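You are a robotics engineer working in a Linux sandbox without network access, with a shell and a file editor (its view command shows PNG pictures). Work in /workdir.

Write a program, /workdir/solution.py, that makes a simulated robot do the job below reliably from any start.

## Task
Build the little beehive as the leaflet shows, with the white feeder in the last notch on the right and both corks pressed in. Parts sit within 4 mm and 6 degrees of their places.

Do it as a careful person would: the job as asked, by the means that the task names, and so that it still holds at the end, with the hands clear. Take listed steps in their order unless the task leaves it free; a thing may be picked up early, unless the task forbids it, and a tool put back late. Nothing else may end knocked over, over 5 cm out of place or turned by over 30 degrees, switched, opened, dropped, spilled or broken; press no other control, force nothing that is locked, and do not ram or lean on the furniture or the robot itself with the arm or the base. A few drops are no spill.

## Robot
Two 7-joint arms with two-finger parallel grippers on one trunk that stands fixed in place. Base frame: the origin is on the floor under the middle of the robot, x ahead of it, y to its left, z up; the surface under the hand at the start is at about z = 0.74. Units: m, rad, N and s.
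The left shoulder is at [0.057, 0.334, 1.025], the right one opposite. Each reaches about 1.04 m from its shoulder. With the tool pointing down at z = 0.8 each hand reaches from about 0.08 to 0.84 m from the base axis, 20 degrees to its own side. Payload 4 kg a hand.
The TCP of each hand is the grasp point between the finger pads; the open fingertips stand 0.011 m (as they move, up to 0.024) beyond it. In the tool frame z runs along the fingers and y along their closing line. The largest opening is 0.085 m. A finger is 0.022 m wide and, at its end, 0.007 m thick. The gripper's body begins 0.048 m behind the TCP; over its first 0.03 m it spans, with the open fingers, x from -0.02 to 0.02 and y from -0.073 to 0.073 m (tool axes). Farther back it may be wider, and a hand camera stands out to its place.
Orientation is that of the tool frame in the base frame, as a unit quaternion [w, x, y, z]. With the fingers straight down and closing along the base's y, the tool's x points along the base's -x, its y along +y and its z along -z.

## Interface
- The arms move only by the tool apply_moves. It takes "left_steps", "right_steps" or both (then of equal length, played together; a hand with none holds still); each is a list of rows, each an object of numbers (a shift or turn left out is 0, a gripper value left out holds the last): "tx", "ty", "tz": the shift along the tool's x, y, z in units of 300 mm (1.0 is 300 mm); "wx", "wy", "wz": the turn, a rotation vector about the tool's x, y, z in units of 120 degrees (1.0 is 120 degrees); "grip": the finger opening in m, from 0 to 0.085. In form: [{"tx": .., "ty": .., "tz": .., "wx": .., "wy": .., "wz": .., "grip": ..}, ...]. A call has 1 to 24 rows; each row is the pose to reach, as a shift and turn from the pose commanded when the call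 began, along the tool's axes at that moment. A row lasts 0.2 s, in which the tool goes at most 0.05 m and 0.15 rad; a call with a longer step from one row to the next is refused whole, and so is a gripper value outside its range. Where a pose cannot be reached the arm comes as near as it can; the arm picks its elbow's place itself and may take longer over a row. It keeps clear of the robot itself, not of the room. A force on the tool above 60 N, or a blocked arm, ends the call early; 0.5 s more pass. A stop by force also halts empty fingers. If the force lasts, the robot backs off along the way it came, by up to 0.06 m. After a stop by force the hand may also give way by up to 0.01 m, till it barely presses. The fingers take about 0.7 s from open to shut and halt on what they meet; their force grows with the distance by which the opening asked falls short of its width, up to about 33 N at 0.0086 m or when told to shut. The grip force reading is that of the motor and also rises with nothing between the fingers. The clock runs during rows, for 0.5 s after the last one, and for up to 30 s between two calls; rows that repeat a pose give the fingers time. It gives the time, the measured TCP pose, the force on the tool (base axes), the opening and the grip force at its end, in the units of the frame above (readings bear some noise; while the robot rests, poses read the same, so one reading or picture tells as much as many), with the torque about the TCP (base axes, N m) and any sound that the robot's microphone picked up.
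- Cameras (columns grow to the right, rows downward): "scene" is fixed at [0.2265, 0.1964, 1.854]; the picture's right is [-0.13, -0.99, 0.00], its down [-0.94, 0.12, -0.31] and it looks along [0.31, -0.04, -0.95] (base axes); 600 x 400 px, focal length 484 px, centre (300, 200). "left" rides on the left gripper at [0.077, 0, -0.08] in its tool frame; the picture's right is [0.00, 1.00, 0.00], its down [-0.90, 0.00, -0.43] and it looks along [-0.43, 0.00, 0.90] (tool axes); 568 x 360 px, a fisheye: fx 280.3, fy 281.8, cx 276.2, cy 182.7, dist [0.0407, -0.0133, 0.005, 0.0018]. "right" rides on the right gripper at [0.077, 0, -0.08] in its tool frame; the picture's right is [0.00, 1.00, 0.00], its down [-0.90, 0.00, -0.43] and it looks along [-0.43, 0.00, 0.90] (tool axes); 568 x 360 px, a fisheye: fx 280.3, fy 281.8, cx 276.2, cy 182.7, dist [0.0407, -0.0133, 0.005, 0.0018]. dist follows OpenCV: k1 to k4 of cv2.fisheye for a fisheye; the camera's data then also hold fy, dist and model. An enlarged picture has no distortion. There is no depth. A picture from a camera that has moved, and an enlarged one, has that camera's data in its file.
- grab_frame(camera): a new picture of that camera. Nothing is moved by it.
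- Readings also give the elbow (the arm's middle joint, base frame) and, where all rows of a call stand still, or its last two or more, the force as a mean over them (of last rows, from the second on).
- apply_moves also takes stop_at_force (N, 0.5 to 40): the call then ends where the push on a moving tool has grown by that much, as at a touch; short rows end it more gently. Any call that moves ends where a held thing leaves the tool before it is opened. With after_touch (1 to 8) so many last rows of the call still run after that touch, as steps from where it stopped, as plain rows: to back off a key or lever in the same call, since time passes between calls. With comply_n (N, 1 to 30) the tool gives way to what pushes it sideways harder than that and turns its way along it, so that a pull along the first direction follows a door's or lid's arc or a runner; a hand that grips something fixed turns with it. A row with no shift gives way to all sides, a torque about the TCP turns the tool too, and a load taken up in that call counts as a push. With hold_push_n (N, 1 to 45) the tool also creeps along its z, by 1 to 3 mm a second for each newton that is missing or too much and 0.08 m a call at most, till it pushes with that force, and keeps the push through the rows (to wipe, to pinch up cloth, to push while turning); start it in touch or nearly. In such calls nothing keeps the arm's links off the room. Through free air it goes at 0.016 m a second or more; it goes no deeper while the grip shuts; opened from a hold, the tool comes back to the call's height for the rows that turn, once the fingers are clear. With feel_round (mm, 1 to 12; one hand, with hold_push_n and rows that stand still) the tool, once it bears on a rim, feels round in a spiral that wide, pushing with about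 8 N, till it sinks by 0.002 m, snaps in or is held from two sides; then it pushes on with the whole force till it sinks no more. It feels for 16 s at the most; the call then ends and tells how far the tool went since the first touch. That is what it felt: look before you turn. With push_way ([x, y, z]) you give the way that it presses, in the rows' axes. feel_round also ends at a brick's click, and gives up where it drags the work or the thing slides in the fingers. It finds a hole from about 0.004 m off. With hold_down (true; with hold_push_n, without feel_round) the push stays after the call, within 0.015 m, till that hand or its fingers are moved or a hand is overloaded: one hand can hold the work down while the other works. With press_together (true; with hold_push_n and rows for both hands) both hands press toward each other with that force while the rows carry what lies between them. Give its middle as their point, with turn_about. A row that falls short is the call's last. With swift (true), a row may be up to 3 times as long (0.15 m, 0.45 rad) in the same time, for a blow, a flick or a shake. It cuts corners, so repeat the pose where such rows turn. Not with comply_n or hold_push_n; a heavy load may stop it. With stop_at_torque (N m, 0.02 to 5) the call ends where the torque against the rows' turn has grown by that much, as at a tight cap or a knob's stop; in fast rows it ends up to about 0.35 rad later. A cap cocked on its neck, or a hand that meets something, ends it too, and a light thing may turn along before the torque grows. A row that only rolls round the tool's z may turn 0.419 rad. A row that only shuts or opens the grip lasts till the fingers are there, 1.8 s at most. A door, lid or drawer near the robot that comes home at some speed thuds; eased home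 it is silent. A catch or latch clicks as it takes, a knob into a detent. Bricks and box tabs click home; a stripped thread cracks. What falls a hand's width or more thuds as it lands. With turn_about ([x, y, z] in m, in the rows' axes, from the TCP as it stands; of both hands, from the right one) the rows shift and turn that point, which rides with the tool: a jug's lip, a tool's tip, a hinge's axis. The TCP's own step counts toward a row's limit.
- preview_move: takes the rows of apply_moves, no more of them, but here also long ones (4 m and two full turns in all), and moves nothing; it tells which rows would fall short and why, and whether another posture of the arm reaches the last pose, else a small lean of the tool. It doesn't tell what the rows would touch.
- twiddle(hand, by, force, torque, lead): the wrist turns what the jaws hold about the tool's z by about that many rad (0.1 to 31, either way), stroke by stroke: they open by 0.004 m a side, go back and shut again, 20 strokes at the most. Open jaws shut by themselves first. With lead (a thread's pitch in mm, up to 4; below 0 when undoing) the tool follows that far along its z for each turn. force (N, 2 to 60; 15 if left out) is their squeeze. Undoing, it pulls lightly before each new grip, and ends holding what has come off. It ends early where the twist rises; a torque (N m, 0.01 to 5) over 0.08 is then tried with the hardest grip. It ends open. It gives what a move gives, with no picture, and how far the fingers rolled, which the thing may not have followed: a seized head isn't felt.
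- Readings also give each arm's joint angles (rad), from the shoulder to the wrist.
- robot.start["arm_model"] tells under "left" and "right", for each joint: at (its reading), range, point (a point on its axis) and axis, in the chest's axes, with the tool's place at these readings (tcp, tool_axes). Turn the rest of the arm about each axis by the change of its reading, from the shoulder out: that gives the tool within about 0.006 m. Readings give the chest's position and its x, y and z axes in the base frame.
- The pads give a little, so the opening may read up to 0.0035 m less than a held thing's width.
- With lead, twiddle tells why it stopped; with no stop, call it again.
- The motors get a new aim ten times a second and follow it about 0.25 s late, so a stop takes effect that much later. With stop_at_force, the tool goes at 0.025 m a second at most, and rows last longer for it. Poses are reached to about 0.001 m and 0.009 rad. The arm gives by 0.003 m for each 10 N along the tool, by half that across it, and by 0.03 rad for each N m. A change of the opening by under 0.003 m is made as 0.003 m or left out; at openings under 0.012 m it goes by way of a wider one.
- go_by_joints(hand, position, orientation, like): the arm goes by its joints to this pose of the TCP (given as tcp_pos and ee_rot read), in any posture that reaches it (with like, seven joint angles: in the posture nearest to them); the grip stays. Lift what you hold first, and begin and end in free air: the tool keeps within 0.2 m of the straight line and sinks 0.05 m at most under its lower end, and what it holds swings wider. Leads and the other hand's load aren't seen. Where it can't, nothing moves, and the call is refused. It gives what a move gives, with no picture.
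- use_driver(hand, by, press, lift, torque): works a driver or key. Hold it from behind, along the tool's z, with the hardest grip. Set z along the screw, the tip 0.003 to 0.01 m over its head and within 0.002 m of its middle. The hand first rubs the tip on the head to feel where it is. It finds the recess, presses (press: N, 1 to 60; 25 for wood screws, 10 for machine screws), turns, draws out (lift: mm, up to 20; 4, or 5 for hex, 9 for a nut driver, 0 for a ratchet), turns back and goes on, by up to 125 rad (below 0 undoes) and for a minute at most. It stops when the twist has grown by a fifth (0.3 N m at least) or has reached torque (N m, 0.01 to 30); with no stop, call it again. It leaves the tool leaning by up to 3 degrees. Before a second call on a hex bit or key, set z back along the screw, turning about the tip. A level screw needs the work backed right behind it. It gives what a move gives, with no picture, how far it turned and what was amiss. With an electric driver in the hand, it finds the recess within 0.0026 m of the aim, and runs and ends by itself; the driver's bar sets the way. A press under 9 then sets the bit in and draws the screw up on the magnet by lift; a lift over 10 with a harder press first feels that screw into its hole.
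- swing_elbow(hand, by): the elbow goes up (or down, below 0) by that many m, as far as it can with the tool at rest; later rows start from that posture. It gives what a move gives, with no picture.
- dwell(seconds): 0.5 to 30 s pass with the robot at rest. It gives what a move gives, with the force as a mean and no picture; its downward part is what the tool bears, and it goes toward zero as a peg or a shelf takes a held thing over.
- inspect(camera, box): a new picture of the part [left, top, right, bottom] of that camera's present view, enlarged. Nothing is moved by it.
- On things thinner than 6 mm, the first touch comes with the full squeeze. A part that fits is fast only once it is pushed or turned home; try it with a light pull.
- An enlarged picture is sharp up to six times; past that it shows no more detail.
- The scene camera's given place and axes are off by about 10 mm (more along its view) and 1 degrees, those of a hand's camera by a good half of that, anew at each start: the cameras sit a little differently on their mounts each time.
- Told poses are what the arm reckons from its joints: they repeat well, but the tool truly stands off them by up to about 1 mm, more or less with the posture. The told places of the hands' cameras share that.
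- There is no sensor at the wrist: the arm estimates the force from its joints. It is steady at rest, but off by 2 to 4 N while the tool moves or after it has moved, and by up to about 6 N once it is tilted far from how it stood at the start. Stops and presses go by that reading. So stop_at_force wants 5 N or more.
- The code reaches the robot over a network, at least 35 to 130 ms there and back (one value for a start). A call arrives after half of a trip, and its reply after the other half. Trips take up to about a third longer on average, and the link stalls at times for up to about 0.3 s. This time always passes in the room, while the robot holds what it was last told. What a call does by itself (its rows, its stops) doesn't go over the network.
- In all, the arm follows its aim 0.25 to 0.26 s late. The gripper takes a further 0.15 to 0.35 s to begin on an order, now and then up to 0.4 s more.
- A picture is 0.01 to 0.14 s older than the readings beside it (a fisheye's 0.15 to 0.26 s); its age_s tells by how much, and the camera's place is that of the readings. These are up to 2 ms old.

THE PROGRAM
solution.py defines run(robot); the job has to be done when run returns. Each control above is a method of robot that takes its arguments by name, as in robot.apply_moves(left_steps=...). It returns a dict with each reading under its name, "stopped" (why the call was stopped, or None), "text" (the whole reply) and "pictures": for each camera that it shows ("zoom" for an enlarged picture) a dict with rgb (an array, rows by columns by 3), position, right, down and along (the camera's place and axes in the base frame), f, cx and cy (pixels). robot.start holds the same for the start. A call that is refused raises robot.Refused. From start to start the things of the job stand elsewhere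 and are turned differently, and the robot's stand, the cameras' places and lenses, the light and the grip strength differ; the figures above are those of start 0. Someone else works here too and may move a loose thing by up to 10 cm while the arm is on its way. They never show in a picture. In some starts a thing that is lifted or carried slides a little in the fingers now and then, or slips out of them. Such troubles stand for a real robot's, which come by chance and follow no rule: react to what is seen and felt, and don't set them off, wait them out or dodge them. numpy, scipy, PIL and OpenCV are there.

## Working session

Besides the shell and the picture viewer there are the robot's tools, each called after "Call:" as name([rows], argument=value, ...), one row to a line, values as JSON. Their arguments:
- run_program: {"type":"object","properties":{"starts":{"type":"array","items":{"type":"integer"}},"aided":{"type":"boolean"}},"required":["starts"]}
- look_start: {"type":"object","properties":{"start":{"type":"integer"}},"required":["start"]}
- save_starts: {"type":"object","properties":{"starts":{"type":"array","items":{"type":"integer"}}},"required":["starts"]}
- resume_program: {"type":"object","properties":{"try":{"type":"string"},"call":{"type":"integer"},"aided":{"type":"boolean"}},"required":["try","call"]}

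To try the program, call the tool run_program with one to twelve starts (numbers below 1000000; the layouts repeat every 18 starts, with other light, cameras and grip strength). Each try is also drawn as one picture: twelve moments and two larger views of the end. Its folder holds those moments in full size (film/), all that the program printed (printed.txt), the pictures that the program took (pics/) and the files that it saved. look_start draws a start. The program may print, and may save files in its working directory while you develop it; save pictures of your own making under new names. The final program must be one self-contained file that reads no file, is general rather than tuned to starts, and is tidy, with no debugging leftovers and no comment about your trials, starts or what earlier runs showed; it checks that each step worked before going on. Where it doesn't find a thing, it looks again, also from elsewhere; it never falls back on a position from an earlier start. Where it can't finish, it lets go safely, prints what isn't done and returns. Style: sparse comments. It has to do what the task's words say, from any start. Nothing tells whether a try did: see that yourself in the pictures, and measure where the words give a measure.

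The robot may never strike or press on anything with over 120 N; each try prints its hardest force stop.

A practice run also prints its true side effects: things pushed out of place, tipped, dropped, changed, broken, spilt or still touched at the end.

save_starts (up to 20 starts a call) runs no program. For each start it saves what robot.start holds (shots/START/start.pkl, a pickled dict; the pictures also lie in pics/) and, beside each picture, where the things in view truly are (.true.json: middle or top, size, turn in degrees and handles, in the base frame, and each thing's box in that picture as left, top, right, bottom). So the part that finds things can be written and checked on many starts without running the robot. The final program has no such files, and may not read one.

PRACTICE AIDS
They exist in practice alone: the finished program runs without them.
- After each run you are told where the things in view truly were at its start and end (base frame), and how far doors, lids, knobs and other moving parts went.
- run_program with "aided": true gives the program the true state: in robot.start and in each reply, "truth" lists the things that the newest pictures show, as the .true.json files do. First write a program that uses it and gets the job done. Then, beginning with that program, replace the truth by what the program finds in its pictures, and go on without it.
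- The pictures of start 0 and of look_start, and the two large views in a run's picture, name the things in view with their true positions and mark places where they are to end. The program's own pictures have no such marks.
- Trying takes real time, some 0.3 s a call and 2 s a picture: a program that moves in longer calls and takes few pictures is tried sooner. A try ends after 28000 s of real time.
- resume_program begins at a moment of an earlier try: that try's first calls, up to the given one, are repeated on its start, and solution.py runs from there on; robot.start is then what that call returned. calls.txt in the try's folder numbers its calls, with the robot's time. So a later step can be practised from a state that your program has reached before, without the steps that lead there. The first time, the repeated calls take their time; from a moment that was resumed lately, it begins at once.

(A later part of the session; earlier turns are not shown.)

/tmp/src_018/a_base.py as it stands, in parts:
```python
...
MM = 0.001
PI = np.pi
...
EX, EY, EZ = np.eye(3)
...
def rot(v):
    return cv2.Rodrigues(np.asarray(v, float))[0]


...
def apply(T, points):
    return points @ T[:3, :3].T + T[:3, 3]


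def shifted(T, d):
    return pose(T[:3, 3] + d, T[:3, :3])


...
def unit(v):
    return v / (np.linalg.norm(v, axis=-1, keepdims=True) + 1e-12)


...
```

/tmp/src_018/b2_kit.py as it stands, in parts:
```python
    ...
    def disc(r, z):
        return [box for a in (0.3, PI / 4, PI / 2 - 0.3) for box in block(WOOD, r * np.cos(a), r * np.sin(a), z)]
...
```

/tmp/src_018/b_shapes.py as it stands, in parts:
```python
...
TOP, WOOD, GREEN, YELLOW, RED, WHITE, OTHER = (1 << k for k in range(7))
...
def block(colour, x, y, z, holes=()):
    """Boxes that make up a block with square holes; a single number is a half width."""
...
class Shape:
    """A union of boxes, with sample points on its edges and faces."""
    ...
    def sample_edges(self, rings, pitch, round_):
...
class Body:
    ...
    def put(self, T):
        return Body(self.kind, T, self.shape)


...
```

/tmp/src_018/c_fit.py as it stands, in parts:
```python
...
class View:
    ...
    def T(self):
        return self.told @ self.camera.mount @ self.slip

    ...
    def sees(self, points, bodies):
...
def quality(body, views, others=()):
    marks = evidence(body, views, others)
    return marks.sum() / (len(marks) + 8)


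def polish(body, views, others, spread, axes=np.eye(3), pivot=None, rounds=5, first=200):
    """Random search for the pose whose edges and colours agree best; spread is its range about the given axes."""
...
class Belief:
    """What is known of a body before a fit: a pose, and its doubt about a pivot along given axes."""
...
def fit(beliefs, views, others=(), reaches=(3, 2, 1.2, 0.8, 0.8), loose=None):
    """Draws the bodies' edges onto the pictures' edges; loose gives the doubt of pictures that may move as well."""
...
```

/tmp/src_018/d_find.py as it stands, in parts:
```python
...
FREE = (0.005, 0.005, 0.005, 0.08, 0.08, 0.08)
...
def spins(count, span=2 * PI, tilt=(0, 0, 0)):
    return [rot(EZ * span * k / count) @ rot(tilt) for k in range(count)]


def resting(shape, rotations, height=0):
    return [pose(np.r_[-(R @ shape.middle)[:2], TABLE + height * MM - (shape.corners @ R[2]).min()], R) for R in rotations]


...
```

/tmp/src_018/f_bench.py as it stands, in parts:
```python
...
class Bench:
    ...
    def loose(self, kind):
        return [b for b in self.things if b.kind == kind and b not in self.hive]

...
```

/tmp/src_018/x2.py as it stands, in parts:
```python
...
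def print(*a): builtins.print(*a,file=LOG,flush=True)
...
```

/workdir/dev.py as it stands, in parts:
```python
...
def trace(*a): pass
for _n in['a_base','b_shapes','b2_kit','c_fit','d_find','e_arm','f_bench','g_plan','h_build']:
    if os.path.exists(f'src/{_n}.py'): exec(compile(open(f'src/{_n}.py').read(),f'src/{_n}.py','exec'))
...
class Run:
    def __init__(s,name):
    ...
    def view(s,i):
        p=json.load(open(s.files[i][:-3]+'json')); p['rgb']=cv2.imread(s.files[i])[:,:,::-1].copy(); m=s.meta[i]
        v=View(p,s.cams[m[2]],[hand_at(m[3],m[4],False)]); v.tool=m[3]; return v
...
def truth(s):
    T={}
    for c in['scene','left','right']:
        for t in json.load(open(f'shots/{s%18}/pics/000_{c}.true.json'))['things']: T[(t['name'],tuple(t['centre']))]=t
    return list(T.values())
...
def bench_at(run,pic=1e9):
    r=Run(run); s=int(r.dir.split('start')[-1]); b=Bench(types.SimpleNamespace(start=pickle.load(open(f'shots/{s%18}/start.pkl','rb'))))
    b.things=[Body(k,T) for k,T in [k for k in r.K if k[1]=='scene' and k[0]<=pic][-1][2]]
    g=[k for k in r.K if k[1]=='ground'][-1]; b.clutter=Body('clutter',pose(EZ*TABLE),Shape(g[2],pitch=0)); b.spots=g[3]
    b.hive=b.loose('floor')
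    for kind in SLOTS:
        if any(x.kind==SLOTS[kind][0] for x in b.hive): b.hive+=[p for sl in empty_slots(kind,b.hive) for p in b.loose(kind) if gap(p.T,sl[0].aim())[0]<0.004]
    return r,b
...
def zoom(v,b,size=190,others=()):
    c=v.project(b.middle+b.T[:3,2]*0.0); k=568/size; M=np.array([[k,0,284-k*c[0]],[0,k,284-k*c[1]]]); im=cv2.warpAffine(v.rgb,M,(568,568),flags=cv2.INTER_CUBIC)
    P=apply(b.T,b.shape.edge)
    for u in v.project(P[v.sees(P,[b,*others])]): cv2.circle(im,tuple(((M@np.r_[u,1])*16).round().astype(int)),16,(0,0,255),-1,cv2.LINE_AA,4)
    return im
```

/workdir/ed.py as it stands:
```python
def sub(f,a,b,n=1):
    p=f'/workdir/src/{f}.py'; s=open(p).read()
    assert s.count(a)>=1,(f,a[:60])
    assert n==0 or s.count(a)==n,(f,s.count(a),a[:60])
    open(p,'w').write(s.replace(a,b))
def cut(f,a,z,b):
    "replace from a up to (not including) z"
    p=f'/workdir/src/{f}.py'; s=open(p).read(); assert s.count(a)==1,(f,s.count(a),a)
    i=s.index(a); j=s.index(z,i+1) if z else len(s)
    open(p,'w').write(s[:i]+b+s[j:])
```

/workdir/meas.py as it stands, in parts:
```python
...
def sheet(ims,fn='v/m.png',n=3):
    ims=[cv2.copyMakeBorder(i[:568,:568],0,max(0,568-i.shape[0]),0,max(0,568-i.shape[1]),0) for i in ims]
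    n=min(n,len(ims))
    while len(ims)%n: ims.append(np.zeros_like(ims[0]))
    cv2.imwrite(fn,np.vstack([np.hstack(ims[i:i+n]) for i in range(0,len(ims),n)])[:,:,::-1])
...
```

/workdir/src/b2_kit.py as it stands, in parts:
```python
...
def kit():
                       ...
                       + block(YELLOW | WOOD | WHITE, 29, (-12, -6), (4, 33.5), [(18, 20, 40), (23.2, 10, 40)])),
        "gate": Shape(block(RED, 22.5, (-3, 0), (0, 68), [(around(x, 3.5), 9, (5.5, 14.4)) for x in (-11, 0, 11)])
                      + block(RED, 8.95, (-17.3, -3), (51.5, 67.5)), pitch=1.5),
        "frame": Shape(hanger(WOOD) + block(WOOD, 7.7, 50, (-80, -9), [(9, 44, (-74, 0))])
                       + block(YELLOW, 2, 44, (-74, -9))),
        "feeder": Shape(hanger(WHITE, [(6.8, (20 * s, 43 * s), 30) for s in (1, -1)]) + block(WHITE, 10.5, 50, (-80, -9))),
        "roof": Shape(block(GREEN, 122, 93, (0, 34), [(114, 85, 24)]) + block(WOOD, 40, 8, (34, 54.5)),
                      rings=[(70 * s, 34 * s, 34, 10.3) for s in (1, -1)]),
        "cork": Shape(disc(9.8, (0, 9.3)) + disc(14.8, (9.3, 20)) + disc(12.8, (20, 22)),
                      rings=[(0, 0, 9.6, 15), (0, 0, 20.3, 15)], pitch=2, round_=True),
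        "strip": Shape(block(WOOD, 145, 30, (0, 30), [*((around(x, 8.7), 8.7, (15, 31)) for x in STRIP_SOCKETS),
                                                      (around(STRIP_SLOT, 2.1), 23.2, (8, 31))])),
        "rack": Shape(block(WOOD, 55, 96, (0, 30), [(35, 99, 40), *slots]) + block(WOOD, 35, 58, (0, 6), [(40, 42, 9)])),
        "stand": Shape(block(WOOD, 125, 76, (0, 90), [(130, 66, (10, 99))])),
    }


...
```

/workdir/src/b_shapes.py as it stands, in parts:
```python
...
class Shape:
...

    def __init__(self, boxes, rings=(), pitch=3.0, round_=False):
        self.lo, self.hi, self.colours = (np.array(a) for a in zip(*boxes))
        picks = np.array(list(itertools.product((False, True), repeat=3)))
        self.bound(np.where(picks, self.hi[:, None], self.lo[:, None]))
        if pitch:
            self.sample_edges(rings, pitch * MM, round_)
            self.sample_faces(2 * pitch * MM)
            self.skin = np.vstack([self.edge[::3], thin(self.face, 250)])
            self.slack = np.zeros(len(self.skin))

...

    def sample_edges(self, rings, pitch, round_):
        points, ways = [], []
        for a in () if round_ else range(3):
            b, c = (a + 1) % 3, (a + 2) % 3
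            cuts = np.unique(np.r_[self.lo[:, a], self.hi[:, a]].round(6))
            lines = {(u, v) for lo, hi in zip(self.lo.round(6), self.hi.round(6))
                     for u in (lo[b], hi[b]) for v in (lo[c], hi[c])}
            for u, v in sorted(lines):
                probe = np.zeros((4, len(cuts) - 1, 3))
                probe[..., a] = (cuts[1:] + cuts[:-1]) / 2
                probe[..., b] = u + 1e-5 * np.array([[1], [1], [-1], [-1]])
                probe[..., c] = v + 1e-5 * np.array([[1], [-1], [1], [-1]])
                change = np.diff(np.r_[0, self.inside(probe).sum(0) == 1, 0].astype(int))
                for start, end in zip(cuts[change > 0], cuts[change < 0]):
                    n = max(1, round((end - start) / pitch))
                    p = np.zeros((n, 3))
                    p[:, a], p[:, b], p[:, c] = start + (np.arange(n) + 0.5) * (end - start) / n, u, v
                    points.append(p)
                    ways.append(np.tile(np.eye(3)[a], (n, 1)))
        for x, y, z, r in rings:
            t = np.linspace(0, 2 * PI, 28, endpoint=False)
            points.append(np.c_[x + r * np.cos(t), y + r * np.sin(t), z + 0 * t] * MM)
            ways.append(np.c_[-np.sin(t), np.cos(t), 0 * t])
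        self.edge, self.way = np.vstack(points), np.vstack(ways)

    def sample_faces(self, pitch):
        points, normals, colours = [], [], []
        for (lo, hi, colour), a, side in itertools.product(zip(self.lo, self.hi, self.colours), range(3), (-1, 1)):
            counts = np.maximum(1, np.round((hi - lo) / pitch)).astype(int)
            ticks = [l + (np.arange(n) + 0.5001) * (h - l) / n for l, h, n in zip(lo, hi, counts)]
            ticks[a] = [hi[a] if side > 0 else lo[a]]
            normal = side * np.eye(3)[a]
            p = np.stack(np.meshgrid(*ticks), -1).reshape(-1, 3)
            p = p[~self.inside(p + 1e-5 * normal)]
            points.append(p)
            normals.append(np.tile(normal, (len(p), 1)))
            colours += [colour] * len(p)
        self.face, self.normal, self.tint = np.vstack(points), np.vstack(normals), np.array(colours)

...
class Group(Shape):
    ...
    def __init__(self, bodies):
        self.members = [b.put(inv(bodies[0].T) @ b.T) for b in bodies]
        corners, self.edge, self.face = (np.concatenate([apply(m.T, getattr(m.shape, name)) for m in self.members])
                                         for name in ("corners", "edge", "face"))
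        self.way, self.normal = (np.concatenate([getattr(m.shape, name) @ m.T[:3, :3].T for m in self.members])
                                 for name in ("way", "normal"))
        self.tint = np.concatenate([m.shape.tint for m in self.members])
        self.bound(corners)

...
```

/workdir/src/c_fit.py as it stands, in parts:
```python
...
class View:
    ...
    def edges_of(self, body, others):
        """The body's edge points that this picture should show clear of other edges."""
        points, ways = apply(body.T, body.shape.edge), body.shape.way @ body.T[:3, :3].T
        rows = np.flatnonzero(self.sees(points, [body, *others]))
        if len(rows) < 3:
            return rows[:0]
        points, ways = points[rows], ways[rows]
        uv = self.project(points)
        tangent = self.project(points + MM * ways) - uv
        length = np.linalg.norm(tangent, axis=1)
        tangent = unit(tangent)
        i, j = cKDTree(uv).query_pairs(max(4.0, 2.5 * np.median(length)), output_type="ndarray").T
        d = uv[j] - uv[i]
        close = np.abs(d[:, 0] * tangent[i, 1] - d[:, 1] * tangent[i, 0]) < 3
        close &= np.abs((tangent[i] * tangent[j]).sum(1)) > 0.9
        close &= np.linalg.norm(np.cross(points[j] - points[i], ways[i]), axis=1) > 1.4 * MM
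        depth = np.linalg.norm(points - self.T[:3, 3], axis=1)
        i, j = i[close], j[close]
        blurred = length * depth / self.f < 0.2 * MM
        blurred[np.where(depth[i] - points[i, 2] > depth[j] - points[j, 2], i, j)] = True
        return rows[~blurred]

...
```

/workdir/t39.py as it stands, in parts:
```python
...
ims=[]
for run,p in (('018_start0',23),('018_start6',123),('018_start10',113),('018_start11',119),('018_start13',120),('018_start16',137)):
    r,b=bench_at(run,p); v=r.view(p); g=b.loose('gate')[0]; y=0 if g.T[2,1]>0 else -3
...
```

View /workdir/v/m.png

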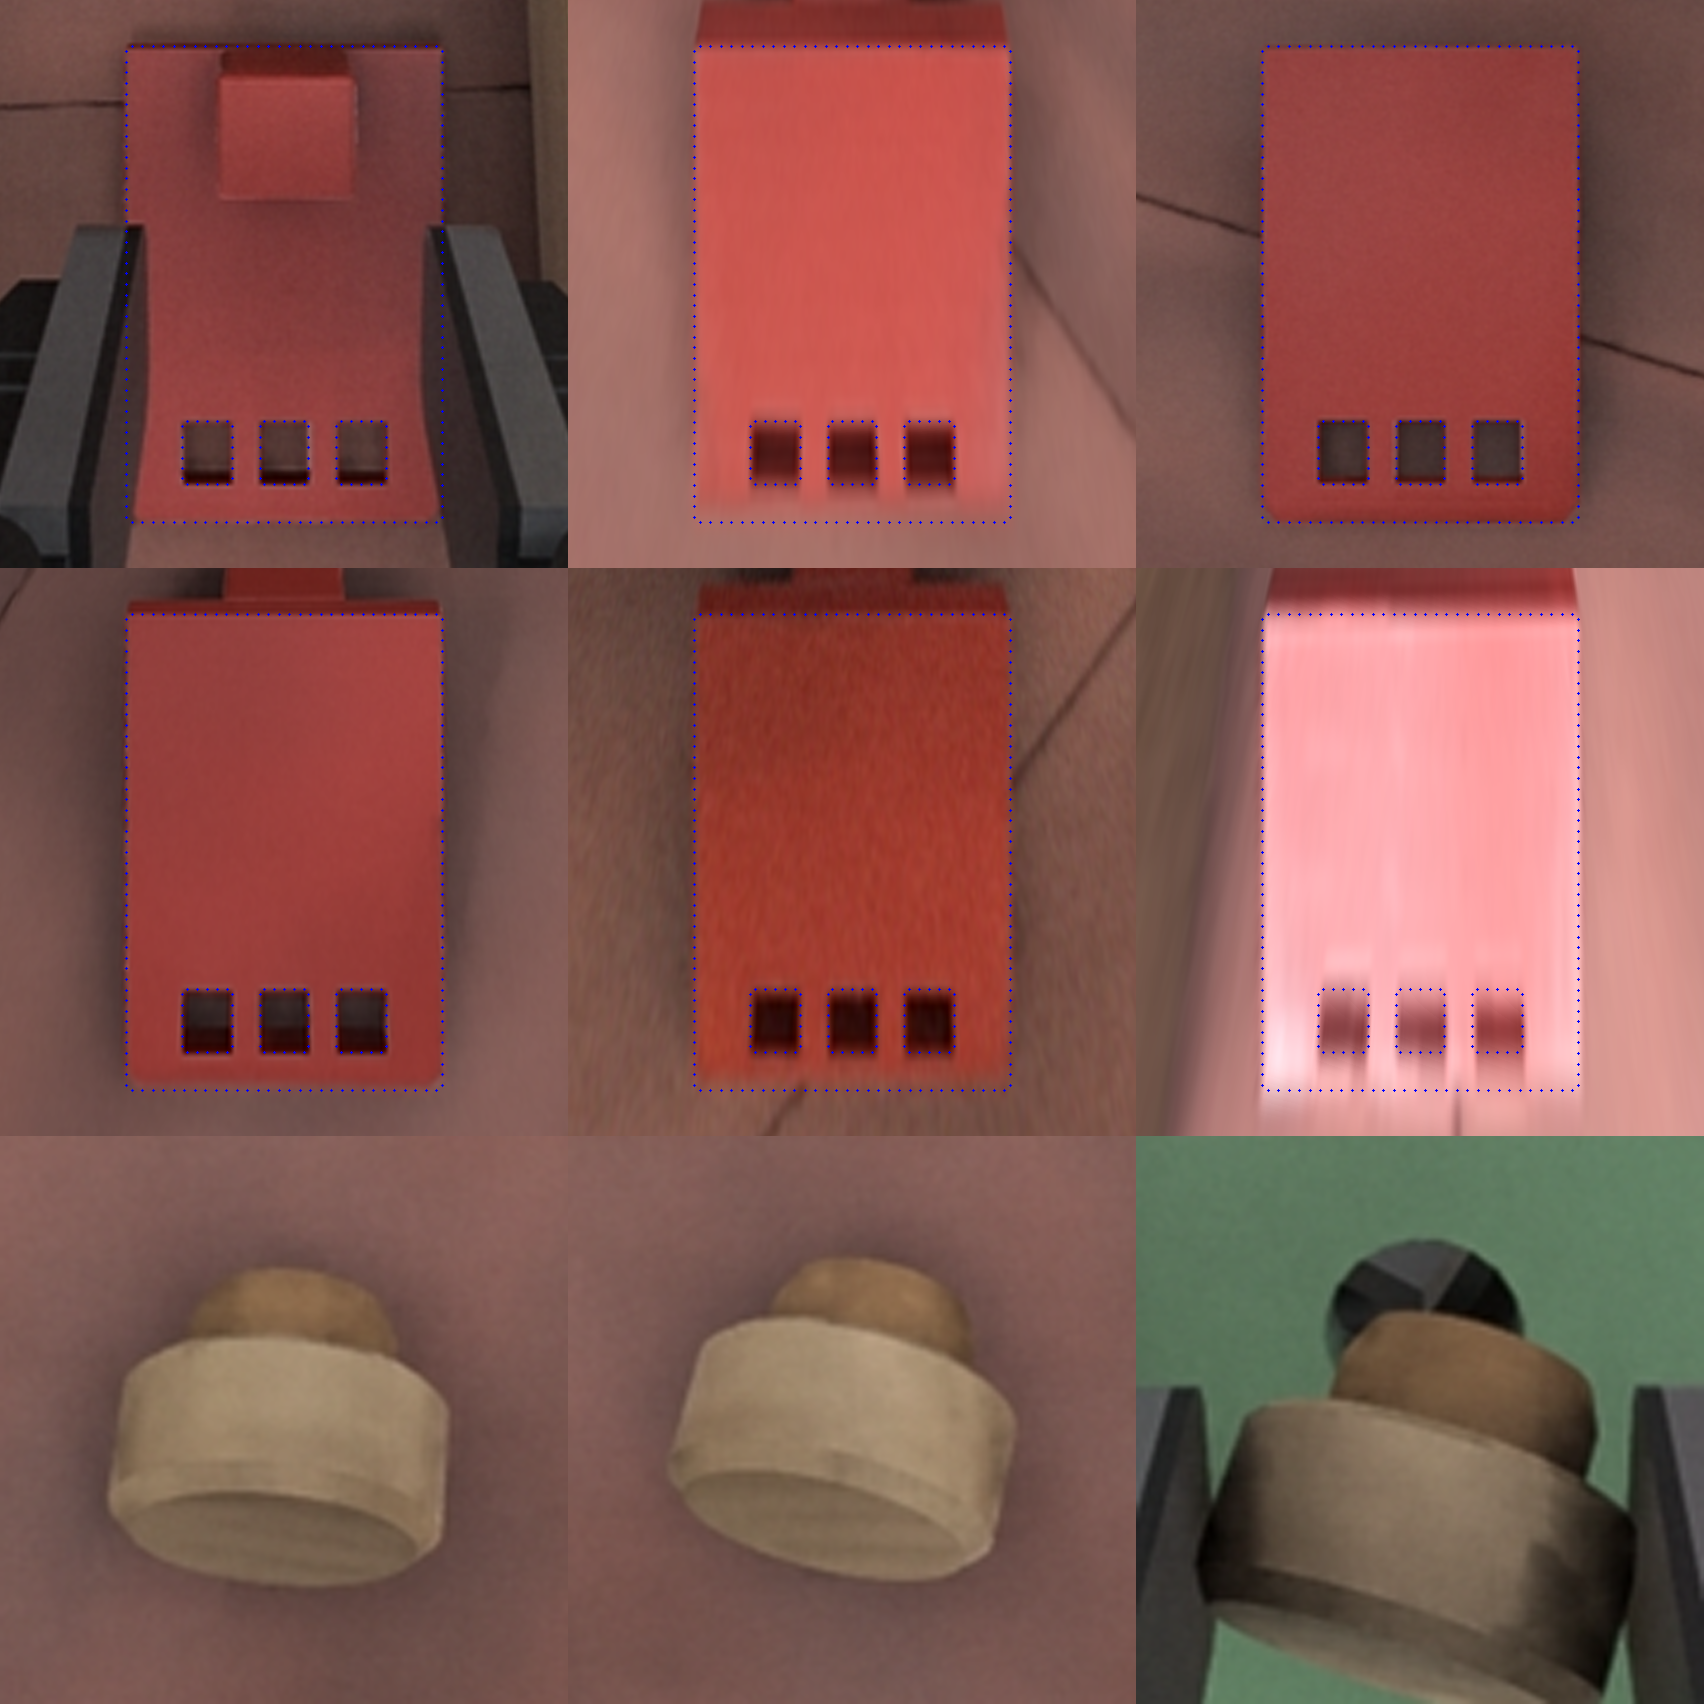

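```bash
cd /workdir && cat > /tmp/e1.py <<'E'
import sys; sys.path.insert(0,'/workdir')
from ed import *
sub('b_shapes','''    def __init__(self, boxes, rings=(), pitch=3.0, round_=False):''','''    def __init__(self, boxes, rings=(), pitch=3.0, drums=()):''')
sub('b_shapes','self.sample_edges(rings, pitch * MM, round_)','self.sample_edges(rings, pitch * MM, drums)')
sub('b_shapes','''    def sample_edges(self, rings, pitch, round_):
        points, ways = [], []
        for a in () if round_ else range(3):''','''    def sample_edges(self, rings, pitch, drums):
        """A point on a drum has a bulge, its normal, and is an edge only where the sight line grazes it."""
        points, ways = [], []
        for a in () if drums else range(3):''')
cut('b_shapes','        for x, y, z, r in rings:','    def sample_faces','''        radial = np.array([rot(EZ * PI * k / 14)[0] for k in range(28)])
        for *centre, r in rings:
            points.append((centre + r * radial) * MM)
            ways.append(np.cross(EZ, radial))
        bulges = [np.zeros_like(p) for p in points] + [radial] * len(drums)
        points += [(z * EZ + r * radial) * MM for z, r in drums]
        ways += [0 * radial + EZ] * len(drums)
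        self.edge, self.way, self.bulge = np.vstack(points), np.vstack(ways), np.vstack(bulges)

''')
sub('b_shapes','''        self.way, self.normal = (np.concatenate([getattr(m.shape, name) @ m.T[:3, :3].T for m in self.members])
                                 for name in ("way", "normal"))''','''        self.way, self.bulge, self.normal = (np.concatenate([getattr(m.shape, name) @ m.T[:3, :3].T for m in self.members])
                                             for name in ("way", "bulge", "normal"))''')
cut('b2_kit','        "cork": Shape(','        "strip"','''        "cork": Shape(disc(8, (0, 2)) + disc(9.6, (2, 9.3)) + disc(14.8, (9.3, 20)) + disc(12.8, (20, 22)), pitch=2,
                      rings=[(0, 0, 0, 8.2), (0, 0, 9.4, 15), (0, 0, 20, 15), (0, 0, 22, 13)],
                      drums=[(4, 9.8), (7, 10), (11, 15), (14.7, 15), (18.4, 15)]),
''')
sub('c_fit','''        rows = np.flatnonzero(self.sees(points, [body, *others]))
''','''        grazed = np.abs((unit(self.T[:3, 3] - points) @ body.T[:3, :3] * body.shape.bulge).sum(1)) < 0.113
        rows = np.flatnonzero(grazed)[self.sees(points[grazed], [body, *others])]
''')
E
python3 /tmp/e1.py; cat > t40.py <<'E'
exec(open('dev.py').read())
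r,b=bench_at('018_start10',221); c=b.loose('cork')[-1]; print(c.middle)
V=[r.view(i) for i in (221,222,228,229,235,236,237)]
best=None
for R in spins(8,tilt=EX*1.0):
    t=c.put(shifted(resting(c.shape,[R])[0],c.middle*[1,1,0])); polish(t,V,[],[.004,.004,.002,.2,.2,.3],first=900); fit([Belief(t,FREE)],V,[],loose={v:(.0007,.002) for v in V}); t.quality=quality(t,V)
    for v in V: v.slip=np.eye(4)
    if not best or t.quality>best.quality: best=t
fit([Belief(best,FREE)],V,[],loose={v:(.0007,.002) for v in V})
print(best.quality,np.degrees(np.arccos(best.T[2,2])),best.bottom,[quality(best,[v]) for v in V])
ims=[zoom(v,best,110) for v in V]+[zoom(r.view(i),Body('cork',[T for k,T in [k for k in r.K if k[1]=='scene' and k[0]==i][0][2] if k=='cork'][0]),110) for i in (209,220)]
sheet(ims)
E
timeout 200 python3 t40.py
```

```text
[0.4  0.15 0.75]
0.7700678440021335 57.3520949461624 0.7420834030495213 [0.710846835943331, 0.7162315815736171, 0.6662281761356246, 0.7006830898826372, 0.6891635869451895, 0.7040180139513237, 0.732204900510575]
```

View /workdir/v/m.png

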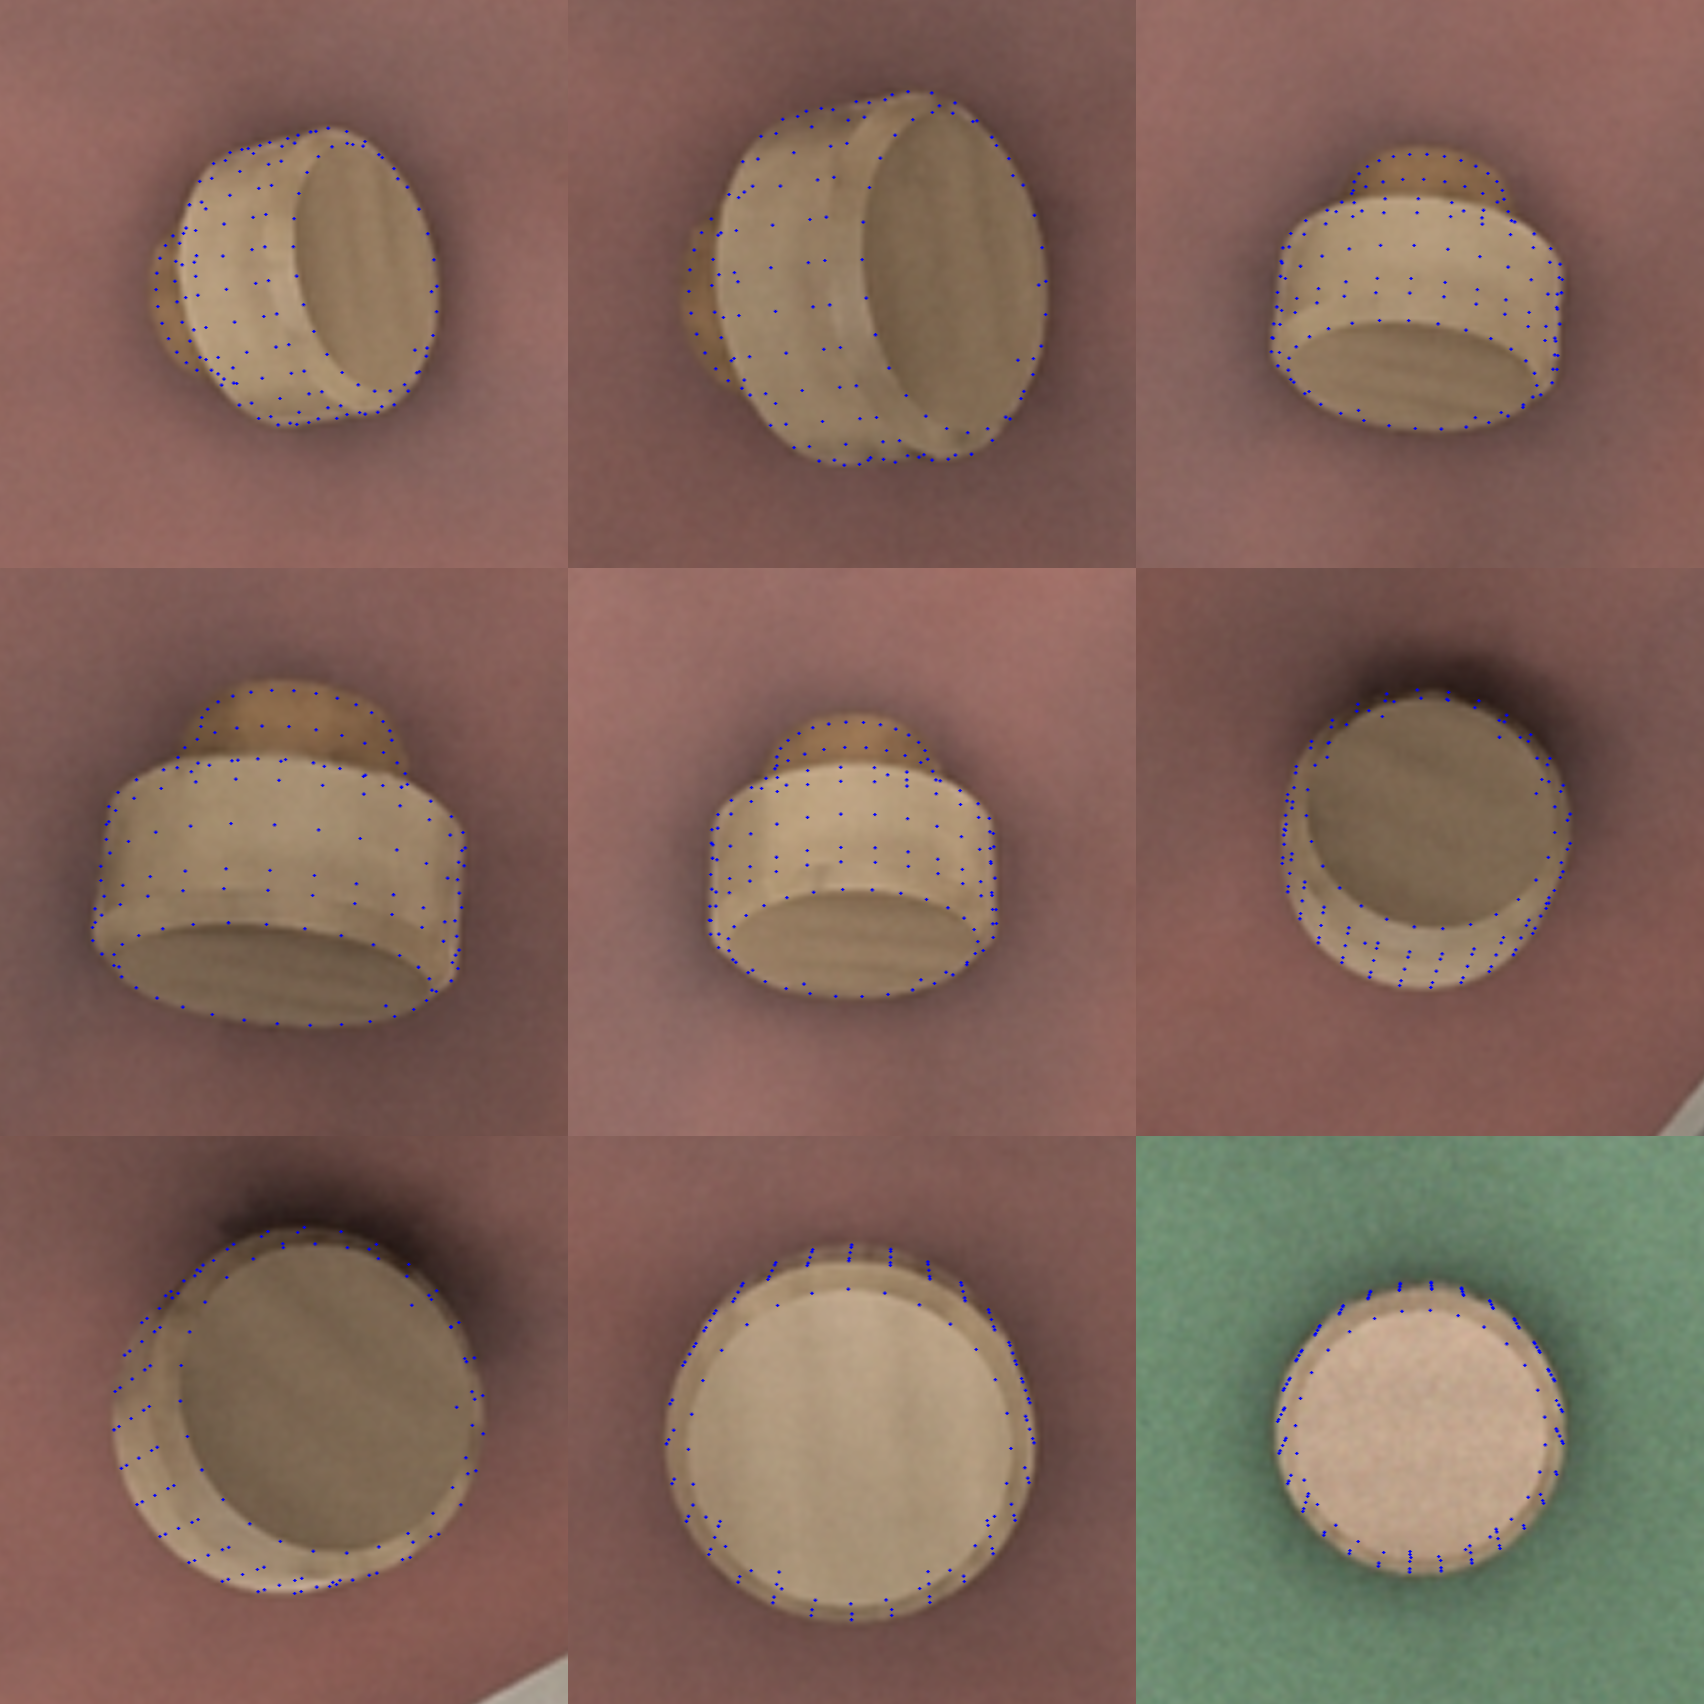

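```bash
cd /workdir && cat > t40.py <<'E'
exec(open('dev.py').read())
print([t for t in truth(0) if 'cork' in t['name']][0])
r,b=bench_at('018_start10',221); c=b.loose('cork')[-1]
V=[r.view(i) for i in (221,222,228,229,235,236,237)]
def disc(r, z): return [box for a in (0.3, PI / 4, PI / 2 - 0.3) for box in block(WOOD, r * np.cos(a), r * np.sin(a), z)]
def mk(r0,z1,z2,r3): return Shape(disc(r0-.2, (0, 2)) + disc(9.6, (2, z1)) + disc(14.8, (z1, z2)) + disc(r3-.2, (z2, 22)), pitch=2, rings=[(0, 0, 0, r0), (0, 0, z1, 15), (0, 0, z2, 15), (0, 0, 22, r3)], drums=[(4, 9.8), (7, 10), (11.5, 15), (15, 15), (18.5, 15)])
best=None
for R in spins(8,tilt=EX*1.0):
    t=c.put(shifted(resting(c.shape,[R])[0],c.middle*[1,1,0])); polish(t,V,[],[.004,.004,.002,.2,.2,.3],first=900); fit([Belief(t,FREE)],V,[]); t.quality=quality(t,V)
    if not best or t.quality>best.quality: best=t
R=[]
for P in itertools.product((8.3,8.8,9.3),(9.4,10,10.5),(20,20.5),(13,13.4)):
    t=Body('cork',best.T,mk(*P)); fit([Belief(t,FREE)],V,[],loose={v:(.0007,.002) for v in V}); R.append((round(quality(t,V),3),P,round(np.degrees(np.arccos(t.T[2,2])),1),round(apply(t.T,t.shape.edge)[:,2].min(),4)))
for x in sorted(R)[-6:]: print(x)
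E
timeout 200 python3 t40.py
```

```text
Traceback (most recent call last):
  File "/workdir/t40.py", line 2, in <module>
    print([t for t in truth(0) if 'cork' in t['name']][0])
          ~~~~~~~~~~~~~~~~~~~~~~~~~~~~~~~~~~~~~~~~~~~~^^^
IndexError: list index out of range
```

```bash
cd /workdir; ls; wc -l src/*; cat build.sh; cat ed.py; cat src/a_base.py src/b_shapes.py
```

```text
__pycache__
build.sh
dev.py
ed.py
ih.py
lg.sh
meas.py
mock.py
mont.py
mounts.pkl
mounts0.pkl
ov.py
pics
runs
sheet.py
shots
solution.py
src
start0
t1.py
t10.py
t11.py
t12.py
t13.py
t14.py
t15.py
t16.py
t17.py
t18.py
t19.py
t2.py
t20.py
t21.py
t22.py
t23.py
t24.py
t25.py
t26.py
t27.py
t28.py
t29.py
t3.py
t30.py
t31.py
t32.py
t33.py
t34.py
t35.py
t36.py
t37.py
t38.py
t39.py
t4.py
t40.py
t5.py
t6.py
t7.py
t8.py
t8b.py
t9.py
th0.pkl
tt.py
v
    95 src/a_base.py
    82 src/b2_kit.py
   167 src/b_shapes.py
   370 src/c_fit.py
   248 src/d_find.py
    85 src/dev0.py
   231 src/e_arm.py
   138 src/f_bench.py
    62 src/f_survey.py
   240 src/g_plan.py
   434 src/h_build.py
    19 src/m0.py
    27 src/x1.py
    27 src/x2.py
    41 src/x3.py
    16 src/x4.py
    24 src/z_dev.py
  2306 total
#!/bin/bash
# build.sh dev|final [modules]
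mode=$1; shift
mods=${@:-a_base b_shapes b2_kit c_fit d_find e_arm f_bench g_plan h_build}
if [ $mode = dev ]; then (for m in $mods z_dev; do cat src/$m.py; done) > solution.py
else (for m in $mods; do cat src/$m.py; done) | grep -v '# DEV' > solution.py; fi
python3 -m py_compile solution.py && wc -l solution.py
def sub(f,a,b,n=1):
    p=f'/workdir/src/{f}.py'; s=open(p).read()
    assert s.count(a)>=1,(f,a[:60])
    assert n==0 or s.count(a)==n,(f,s.count(a),a[:60])
    open(p,'w').write(s.replace(a,b))
def cut(f,a,z,b):
    "replace from a up to (not including) z"
    p=f'/workdir/src/{f}.py'; s=open(p).read(); assert s.count(a)==1,(f,s.count(a),a)
    i=s.index(a); j=s.index(z,i+1) if z else len(s)
    open(p,'w').write(s[:i]+b+s[j:])
"""Builds the little beehive: finds the parts by fitting their shapes to pictures and sets them in one by one."""
import contextlib
import itertools
import time
from collections import namedtuple
from functools import cached_property, lru_cache

import cv2
import numpy as np
from numpy.linalg import inv
from scipy import ndimage
from scipy.optimize import least_squares, linear_sum_assignment
from scipy.spatial import cKDTree
from scipy.spatial.transform import Rotation

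MM = 0.001
PI = np.pi
TABLE = 0.74
HANDS = ("left", "right")
EX, EY, EZ = np.eye(3)


# ---------------------------------------------------------------- poses

def pose(p=(0, 0, 0), R=None):
    T = np.eye(4)
    T[:3, 3] = p
    if R is not None:
        T[:3, :3] = R
    return T


def rot(v):
    return cv2.Rodrigues(np.asarray(v, float))[0]


def rotvec(R):
    return Rotation.from_matrix(R[:3, :3]).as_rotvec()


def at(x=0.0, y=0.0, z=0.0, yaw=0.0):
    """A pose given in millimetres."""
    return pose(np.array([x, y, z]) * MM, rot(EZ * yaw))


def turn(v):
    return pose(R=rot(v))


def apply(T, points):
    return points @ T[:3, :3].T + T[:3, 3]


def shifted(T, d):
    return pose(T[:3, 3] + d, T[:3, :3])


def nudged(T, step, pivot):
    R = rot(step[3:])
    return pose(R @ (T[:3, 3] - pivot) + pivot + step[:3], R @ T[:3, :3])


def norm(v):
    return float(np.linalg.norm(v))


def unit(v):
    return v / (np.linalg.norm(v, axis=-1, keepdims=True) + 1e-12)


def gap(A, B):
    return norm(A[:3, 3] - B[:3, 3]), norm(rotvec(A[:3, :3].T @ B[:3, :3]))


def apart(A, B, far, angle):
    return bool(np.any(np.greater(gap(A, B), (far, angle))))


def yaw_of(T):
    return np.arctan2(T[1, 0], T[0, 0])


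def levelled(T):
    return pose([*T[:2, 3], TABLE], rot(EZ * yaw_of(T)))


def thin(rows, count):
    return rows if len(rows) <= count else rows[np.random.default_rng(0).permutation(len(rows))[:count]]


def segment_distance(p, a, b):
    t = np.clip((p - a) @ (b - a) / ((b - a) @ (b - a) + 1e-12), 0, 1)
    return np.linalg.norm(p - a - t[..., None] * (b - a), axis=-1)


# ---------------------------------------------------------------- shapes (millimetres)

TOP, WOOD, GREEN, YELLOW, RED, WHITE, OTHER = (1 << k for k in range(7))
ANY = WOOD | GREEN | YELLOW | RED | WHITE | OTHER


def block(colour, x, y, z, holes=()):
    """Boxes that make up a block with square holes; a single number is a half width."""
    def span(*ranges):
        return np.array([(-r, r) if np.isscalar(r) else sorted(r) for r in ranges], float).T
    pieces = [span(x, y, z)]
    for hole in holes:
        h, kept = span(*hole), []
        for b in pieces:
            if np.any(h[0] >= b[1]) or np.any(h[1] <= b[0]):
                kept.append(b)
                continue
            for axis, side in itertools.product((2, 0, 1), (0, 1)):
                if b[0, axis] < h[side, axis] < b[1, axis]:
                    kept.append(b.copy())
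                    kept[-1][1 - side, axis] = b[side, axis] = h[side, axis]
        pieces = kept
    return [(b[0] * MM, b[1] * MM, colour) for b in pieces]


def around(c, r):
    return c - r, c + r


class Shape:
    """A union of boxes, with sample points on its edges and faces."""

    def __init__(self, boxes, rings=(), pitch=3.0, drums=()):
        self.lo, self.hi, self.colours = (np.array(a) for a in zip(*boxes))
        picks = np.array(list(itertools.product((False, True), repeat=3)))
        self.bound(np.where(picks, self.hi[:, None], self.lo[:, None]))
        if pitch:
            self.sample_edges(rings, pitch * MM, drums)
            self.sample_faces(2 * pitch * MM)
            self.skin = np.vstack([self.edge[::3], thin(self.face, 250)])
            self.slack = np.zeros(len(self.skin))

    def bound(self, corners):
        lo, hi = corners.min((0, 1)), corners.max((0, 1))
        self.corners, self.middle, self.half, self.radius = corners, (lo + hi) / 2, (hi - lo) / 2, norm(hi - lo) / 2

    @cached_property
    def outward(self):
        """Which face points have nothing of the shape in front of them."""
        return ~np.any([self.inside(self.face + far * self.normal) for far in np.arange(0.002, 0.05, 0.0035)], axis=0)

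    def inside(self, p):
        p = p[..., None, :]
        return ((p > self.lo) & (p < self.hi)).all(-1).any(-1)

    def sample_edges(self, rings, pitch, drums):
        """A point on a drum has a bulge, its normal, and is an edge only where the sight line grazes it."""
        points, ways = [], []
        for a in () if drums else range(3):
            b, c = (a + 1) % 3, (a + 2) % 3
            cuts = np.unique(np.r_[self.lo[:, a], self.hi[:, a]].round(6))
            lines = {(u, v) for lo, hi in zip(self.lo.round(6), self.hi.round(6))
                     for u in (lo[b], hi[b]) for v in (lo[c], hi[c])}
            for u, v in sorted(lines):
                probe = np.zeros((4, len(cuts) - 1, 3))
                probe[..., a] = (cuts[1:] + cuts[:-1]) / 2
                probe[..., b] = u + 1e-5 * np.array([[1], [1], [-1], [-1]])
                probe[..., c] = v + 1e-5 * np.array([[1], [-1], [1], [-1]])
                change = np.diff(np.r_[0, self.inside(probe).sum(0) == 1, 0].astype(int))
                for start, end in zip(cuts[change > 0], cuts[change < 0]):
                    n = max(1, round((end - start) / pitch))
                    p = np.zeros((n, 3))
                    p[:, a], p[:, b], p[:, c] = start + (np.arange(n) + 0.5) * (end - start) / n, u, v
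                    points.append(p)
                    ways.append(np.tile(np.eye(3)[a], (n, 1)))
        radial = np.array([rot(EZ * PI * k / 14)[0] for k in range(28)])
        for *centre, r in rings:
            points.append((centre + r * radial) * MM)
            ways.append(np.cross(EZ, radial))
        bulges = [np.zeros_like(p) for p in points] + [radial] * len(drums)
        points += [(z * EZ + r * radial) * MM for z, r in drums]
        ways += [0 * radial + EZ] * len(drums)
        self.edge, self.way, self.bulge = np.vstack(points), np.vstack(ways), np.vstack(bulges)

    def sample_faces(self, pitch):
        points, normals, colours = [], [], []
        for (lo, hi, colour), a, side in itertools.product(zip(self.lo, self.hi, self.colours), range(3), (-1, 1)):
            counts = np.maximum(1, np.round((hi - lo) / pitch)).astype(int)
            ticks = [l + (np.arange(n) + 0.5001) * (h - l) / n for l, h, n in zip(lo, hi, counts)]
            ticks[a] = [hi[a] if side > 0 else lo[a]]
            normal = side * np.eye(3)[a]
            p = np.stack(np.meshgrid(*ticks), -1).reshape(-1, 3)
            p = p[~self.inside(p + 1e-5 * normal)]
            points.append(p)
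            normals.append(np.tile(normal, (len(p), 1)))
            colours += [colour] * len(p)
        self.face, self.normal, self.tint = np.vstack(points), np.vstack(normals), np.array(colours)

    def hides(self, eye, points, grow=0.0):
        """Which sight lines from the eye to the points pass through the shape."""
        ray = points - eye
        step = 1 / np.where(np.abs(ray) < 1e-9, 1e-9, ray)
        last = 1 - 0.0008 / np.linalg.norm(ray, axis=1)

        def crossed(lo, hi, rows):
            a, b = (lo - grow - eye) * step[rows, None], (hi + grow - eye) * step[rows, None]
            enter, leave = np.minimum(a, b).max(2), np.maximum(a, b).min(2)
            return ((enter < leave - 1e-6) & (enter < last[rows, None]) & (leave > 0)).any(1)
        hit = crossed(self.middle - self.half, self.middle + self.half, slice(None))
        hit[hit] = crossed(self.lo, self.hi, hit.copy())
        return hit

    def distance(self, points):
        d = np.maximum(self.lo - points[:, None], points[:, None] - self.hi)
        return (np.linalg.norm(np.maximum(d, 0), axis=2) + np.minimum(d.max(2), 0)).min(1)


class Group(Shape):
    """Bodies that move as one, in the frame of the first."""

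    def __init__(self, bodies):
        self.members = [b.put(inv(bodies[0].T) @ b.T) for b in bodies]
        corners, self.edge, self.face = (np.concatenate([apply(m.T, getattr(m.shape, name)) for m in self.members])
                                         for name in ("corners", "edge", "face"))
        self.way, self.bulge, self.normal = (np.concatenate([getattr(m.shape, name) @ m.T[:3, :3].T for m in self.members])
                                             for name in ("way", "bulge", "normal"))
        self.tint = np.concatenate([m.shape.tint for m in self.members])
        self.bound(corners)

    def inside(self, p):
        return np.any([m.shape.inside(apply(inv(m.T), p)) for m in self.members], axis=0)

    def hides(self, eye, points, grow=0.0):
        hit = np.zeros(len(points), bool)
        for m in self.members[::-1]:
            hit[~hit] = m.shape.hides(apply(inv(m.T), eye), apply(inv(m.T), points[~hit]), grow)
        return hit


class Body:
    def __init__(self, kind, T, shape=None):
        self.kind, self.T, self.shape = kind, T, shape or SHAPES[kind]
        self.quality = 0.0

    @property
    def middle(self):
        return apply(self.T, self.shape.middle)

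    @property
    def bottom(self):
        return apply(self.T, self.shape.corners)[..., 2].min()

    def put(self, T):
        return Body(self.kind, T, self.shape)


def joined(bodies):
    return Body(bodies[0].kind, bodies[0].T, Group(bodies) if len(bodies) > 1 else bodies[0].shape)


def carry(bodies, T):
    """Moves the first body to a pose, and the others with it."""
    change = T @ inv(bodies[0].T)
    for body in bodies:
        body.T = change @ body.T
```

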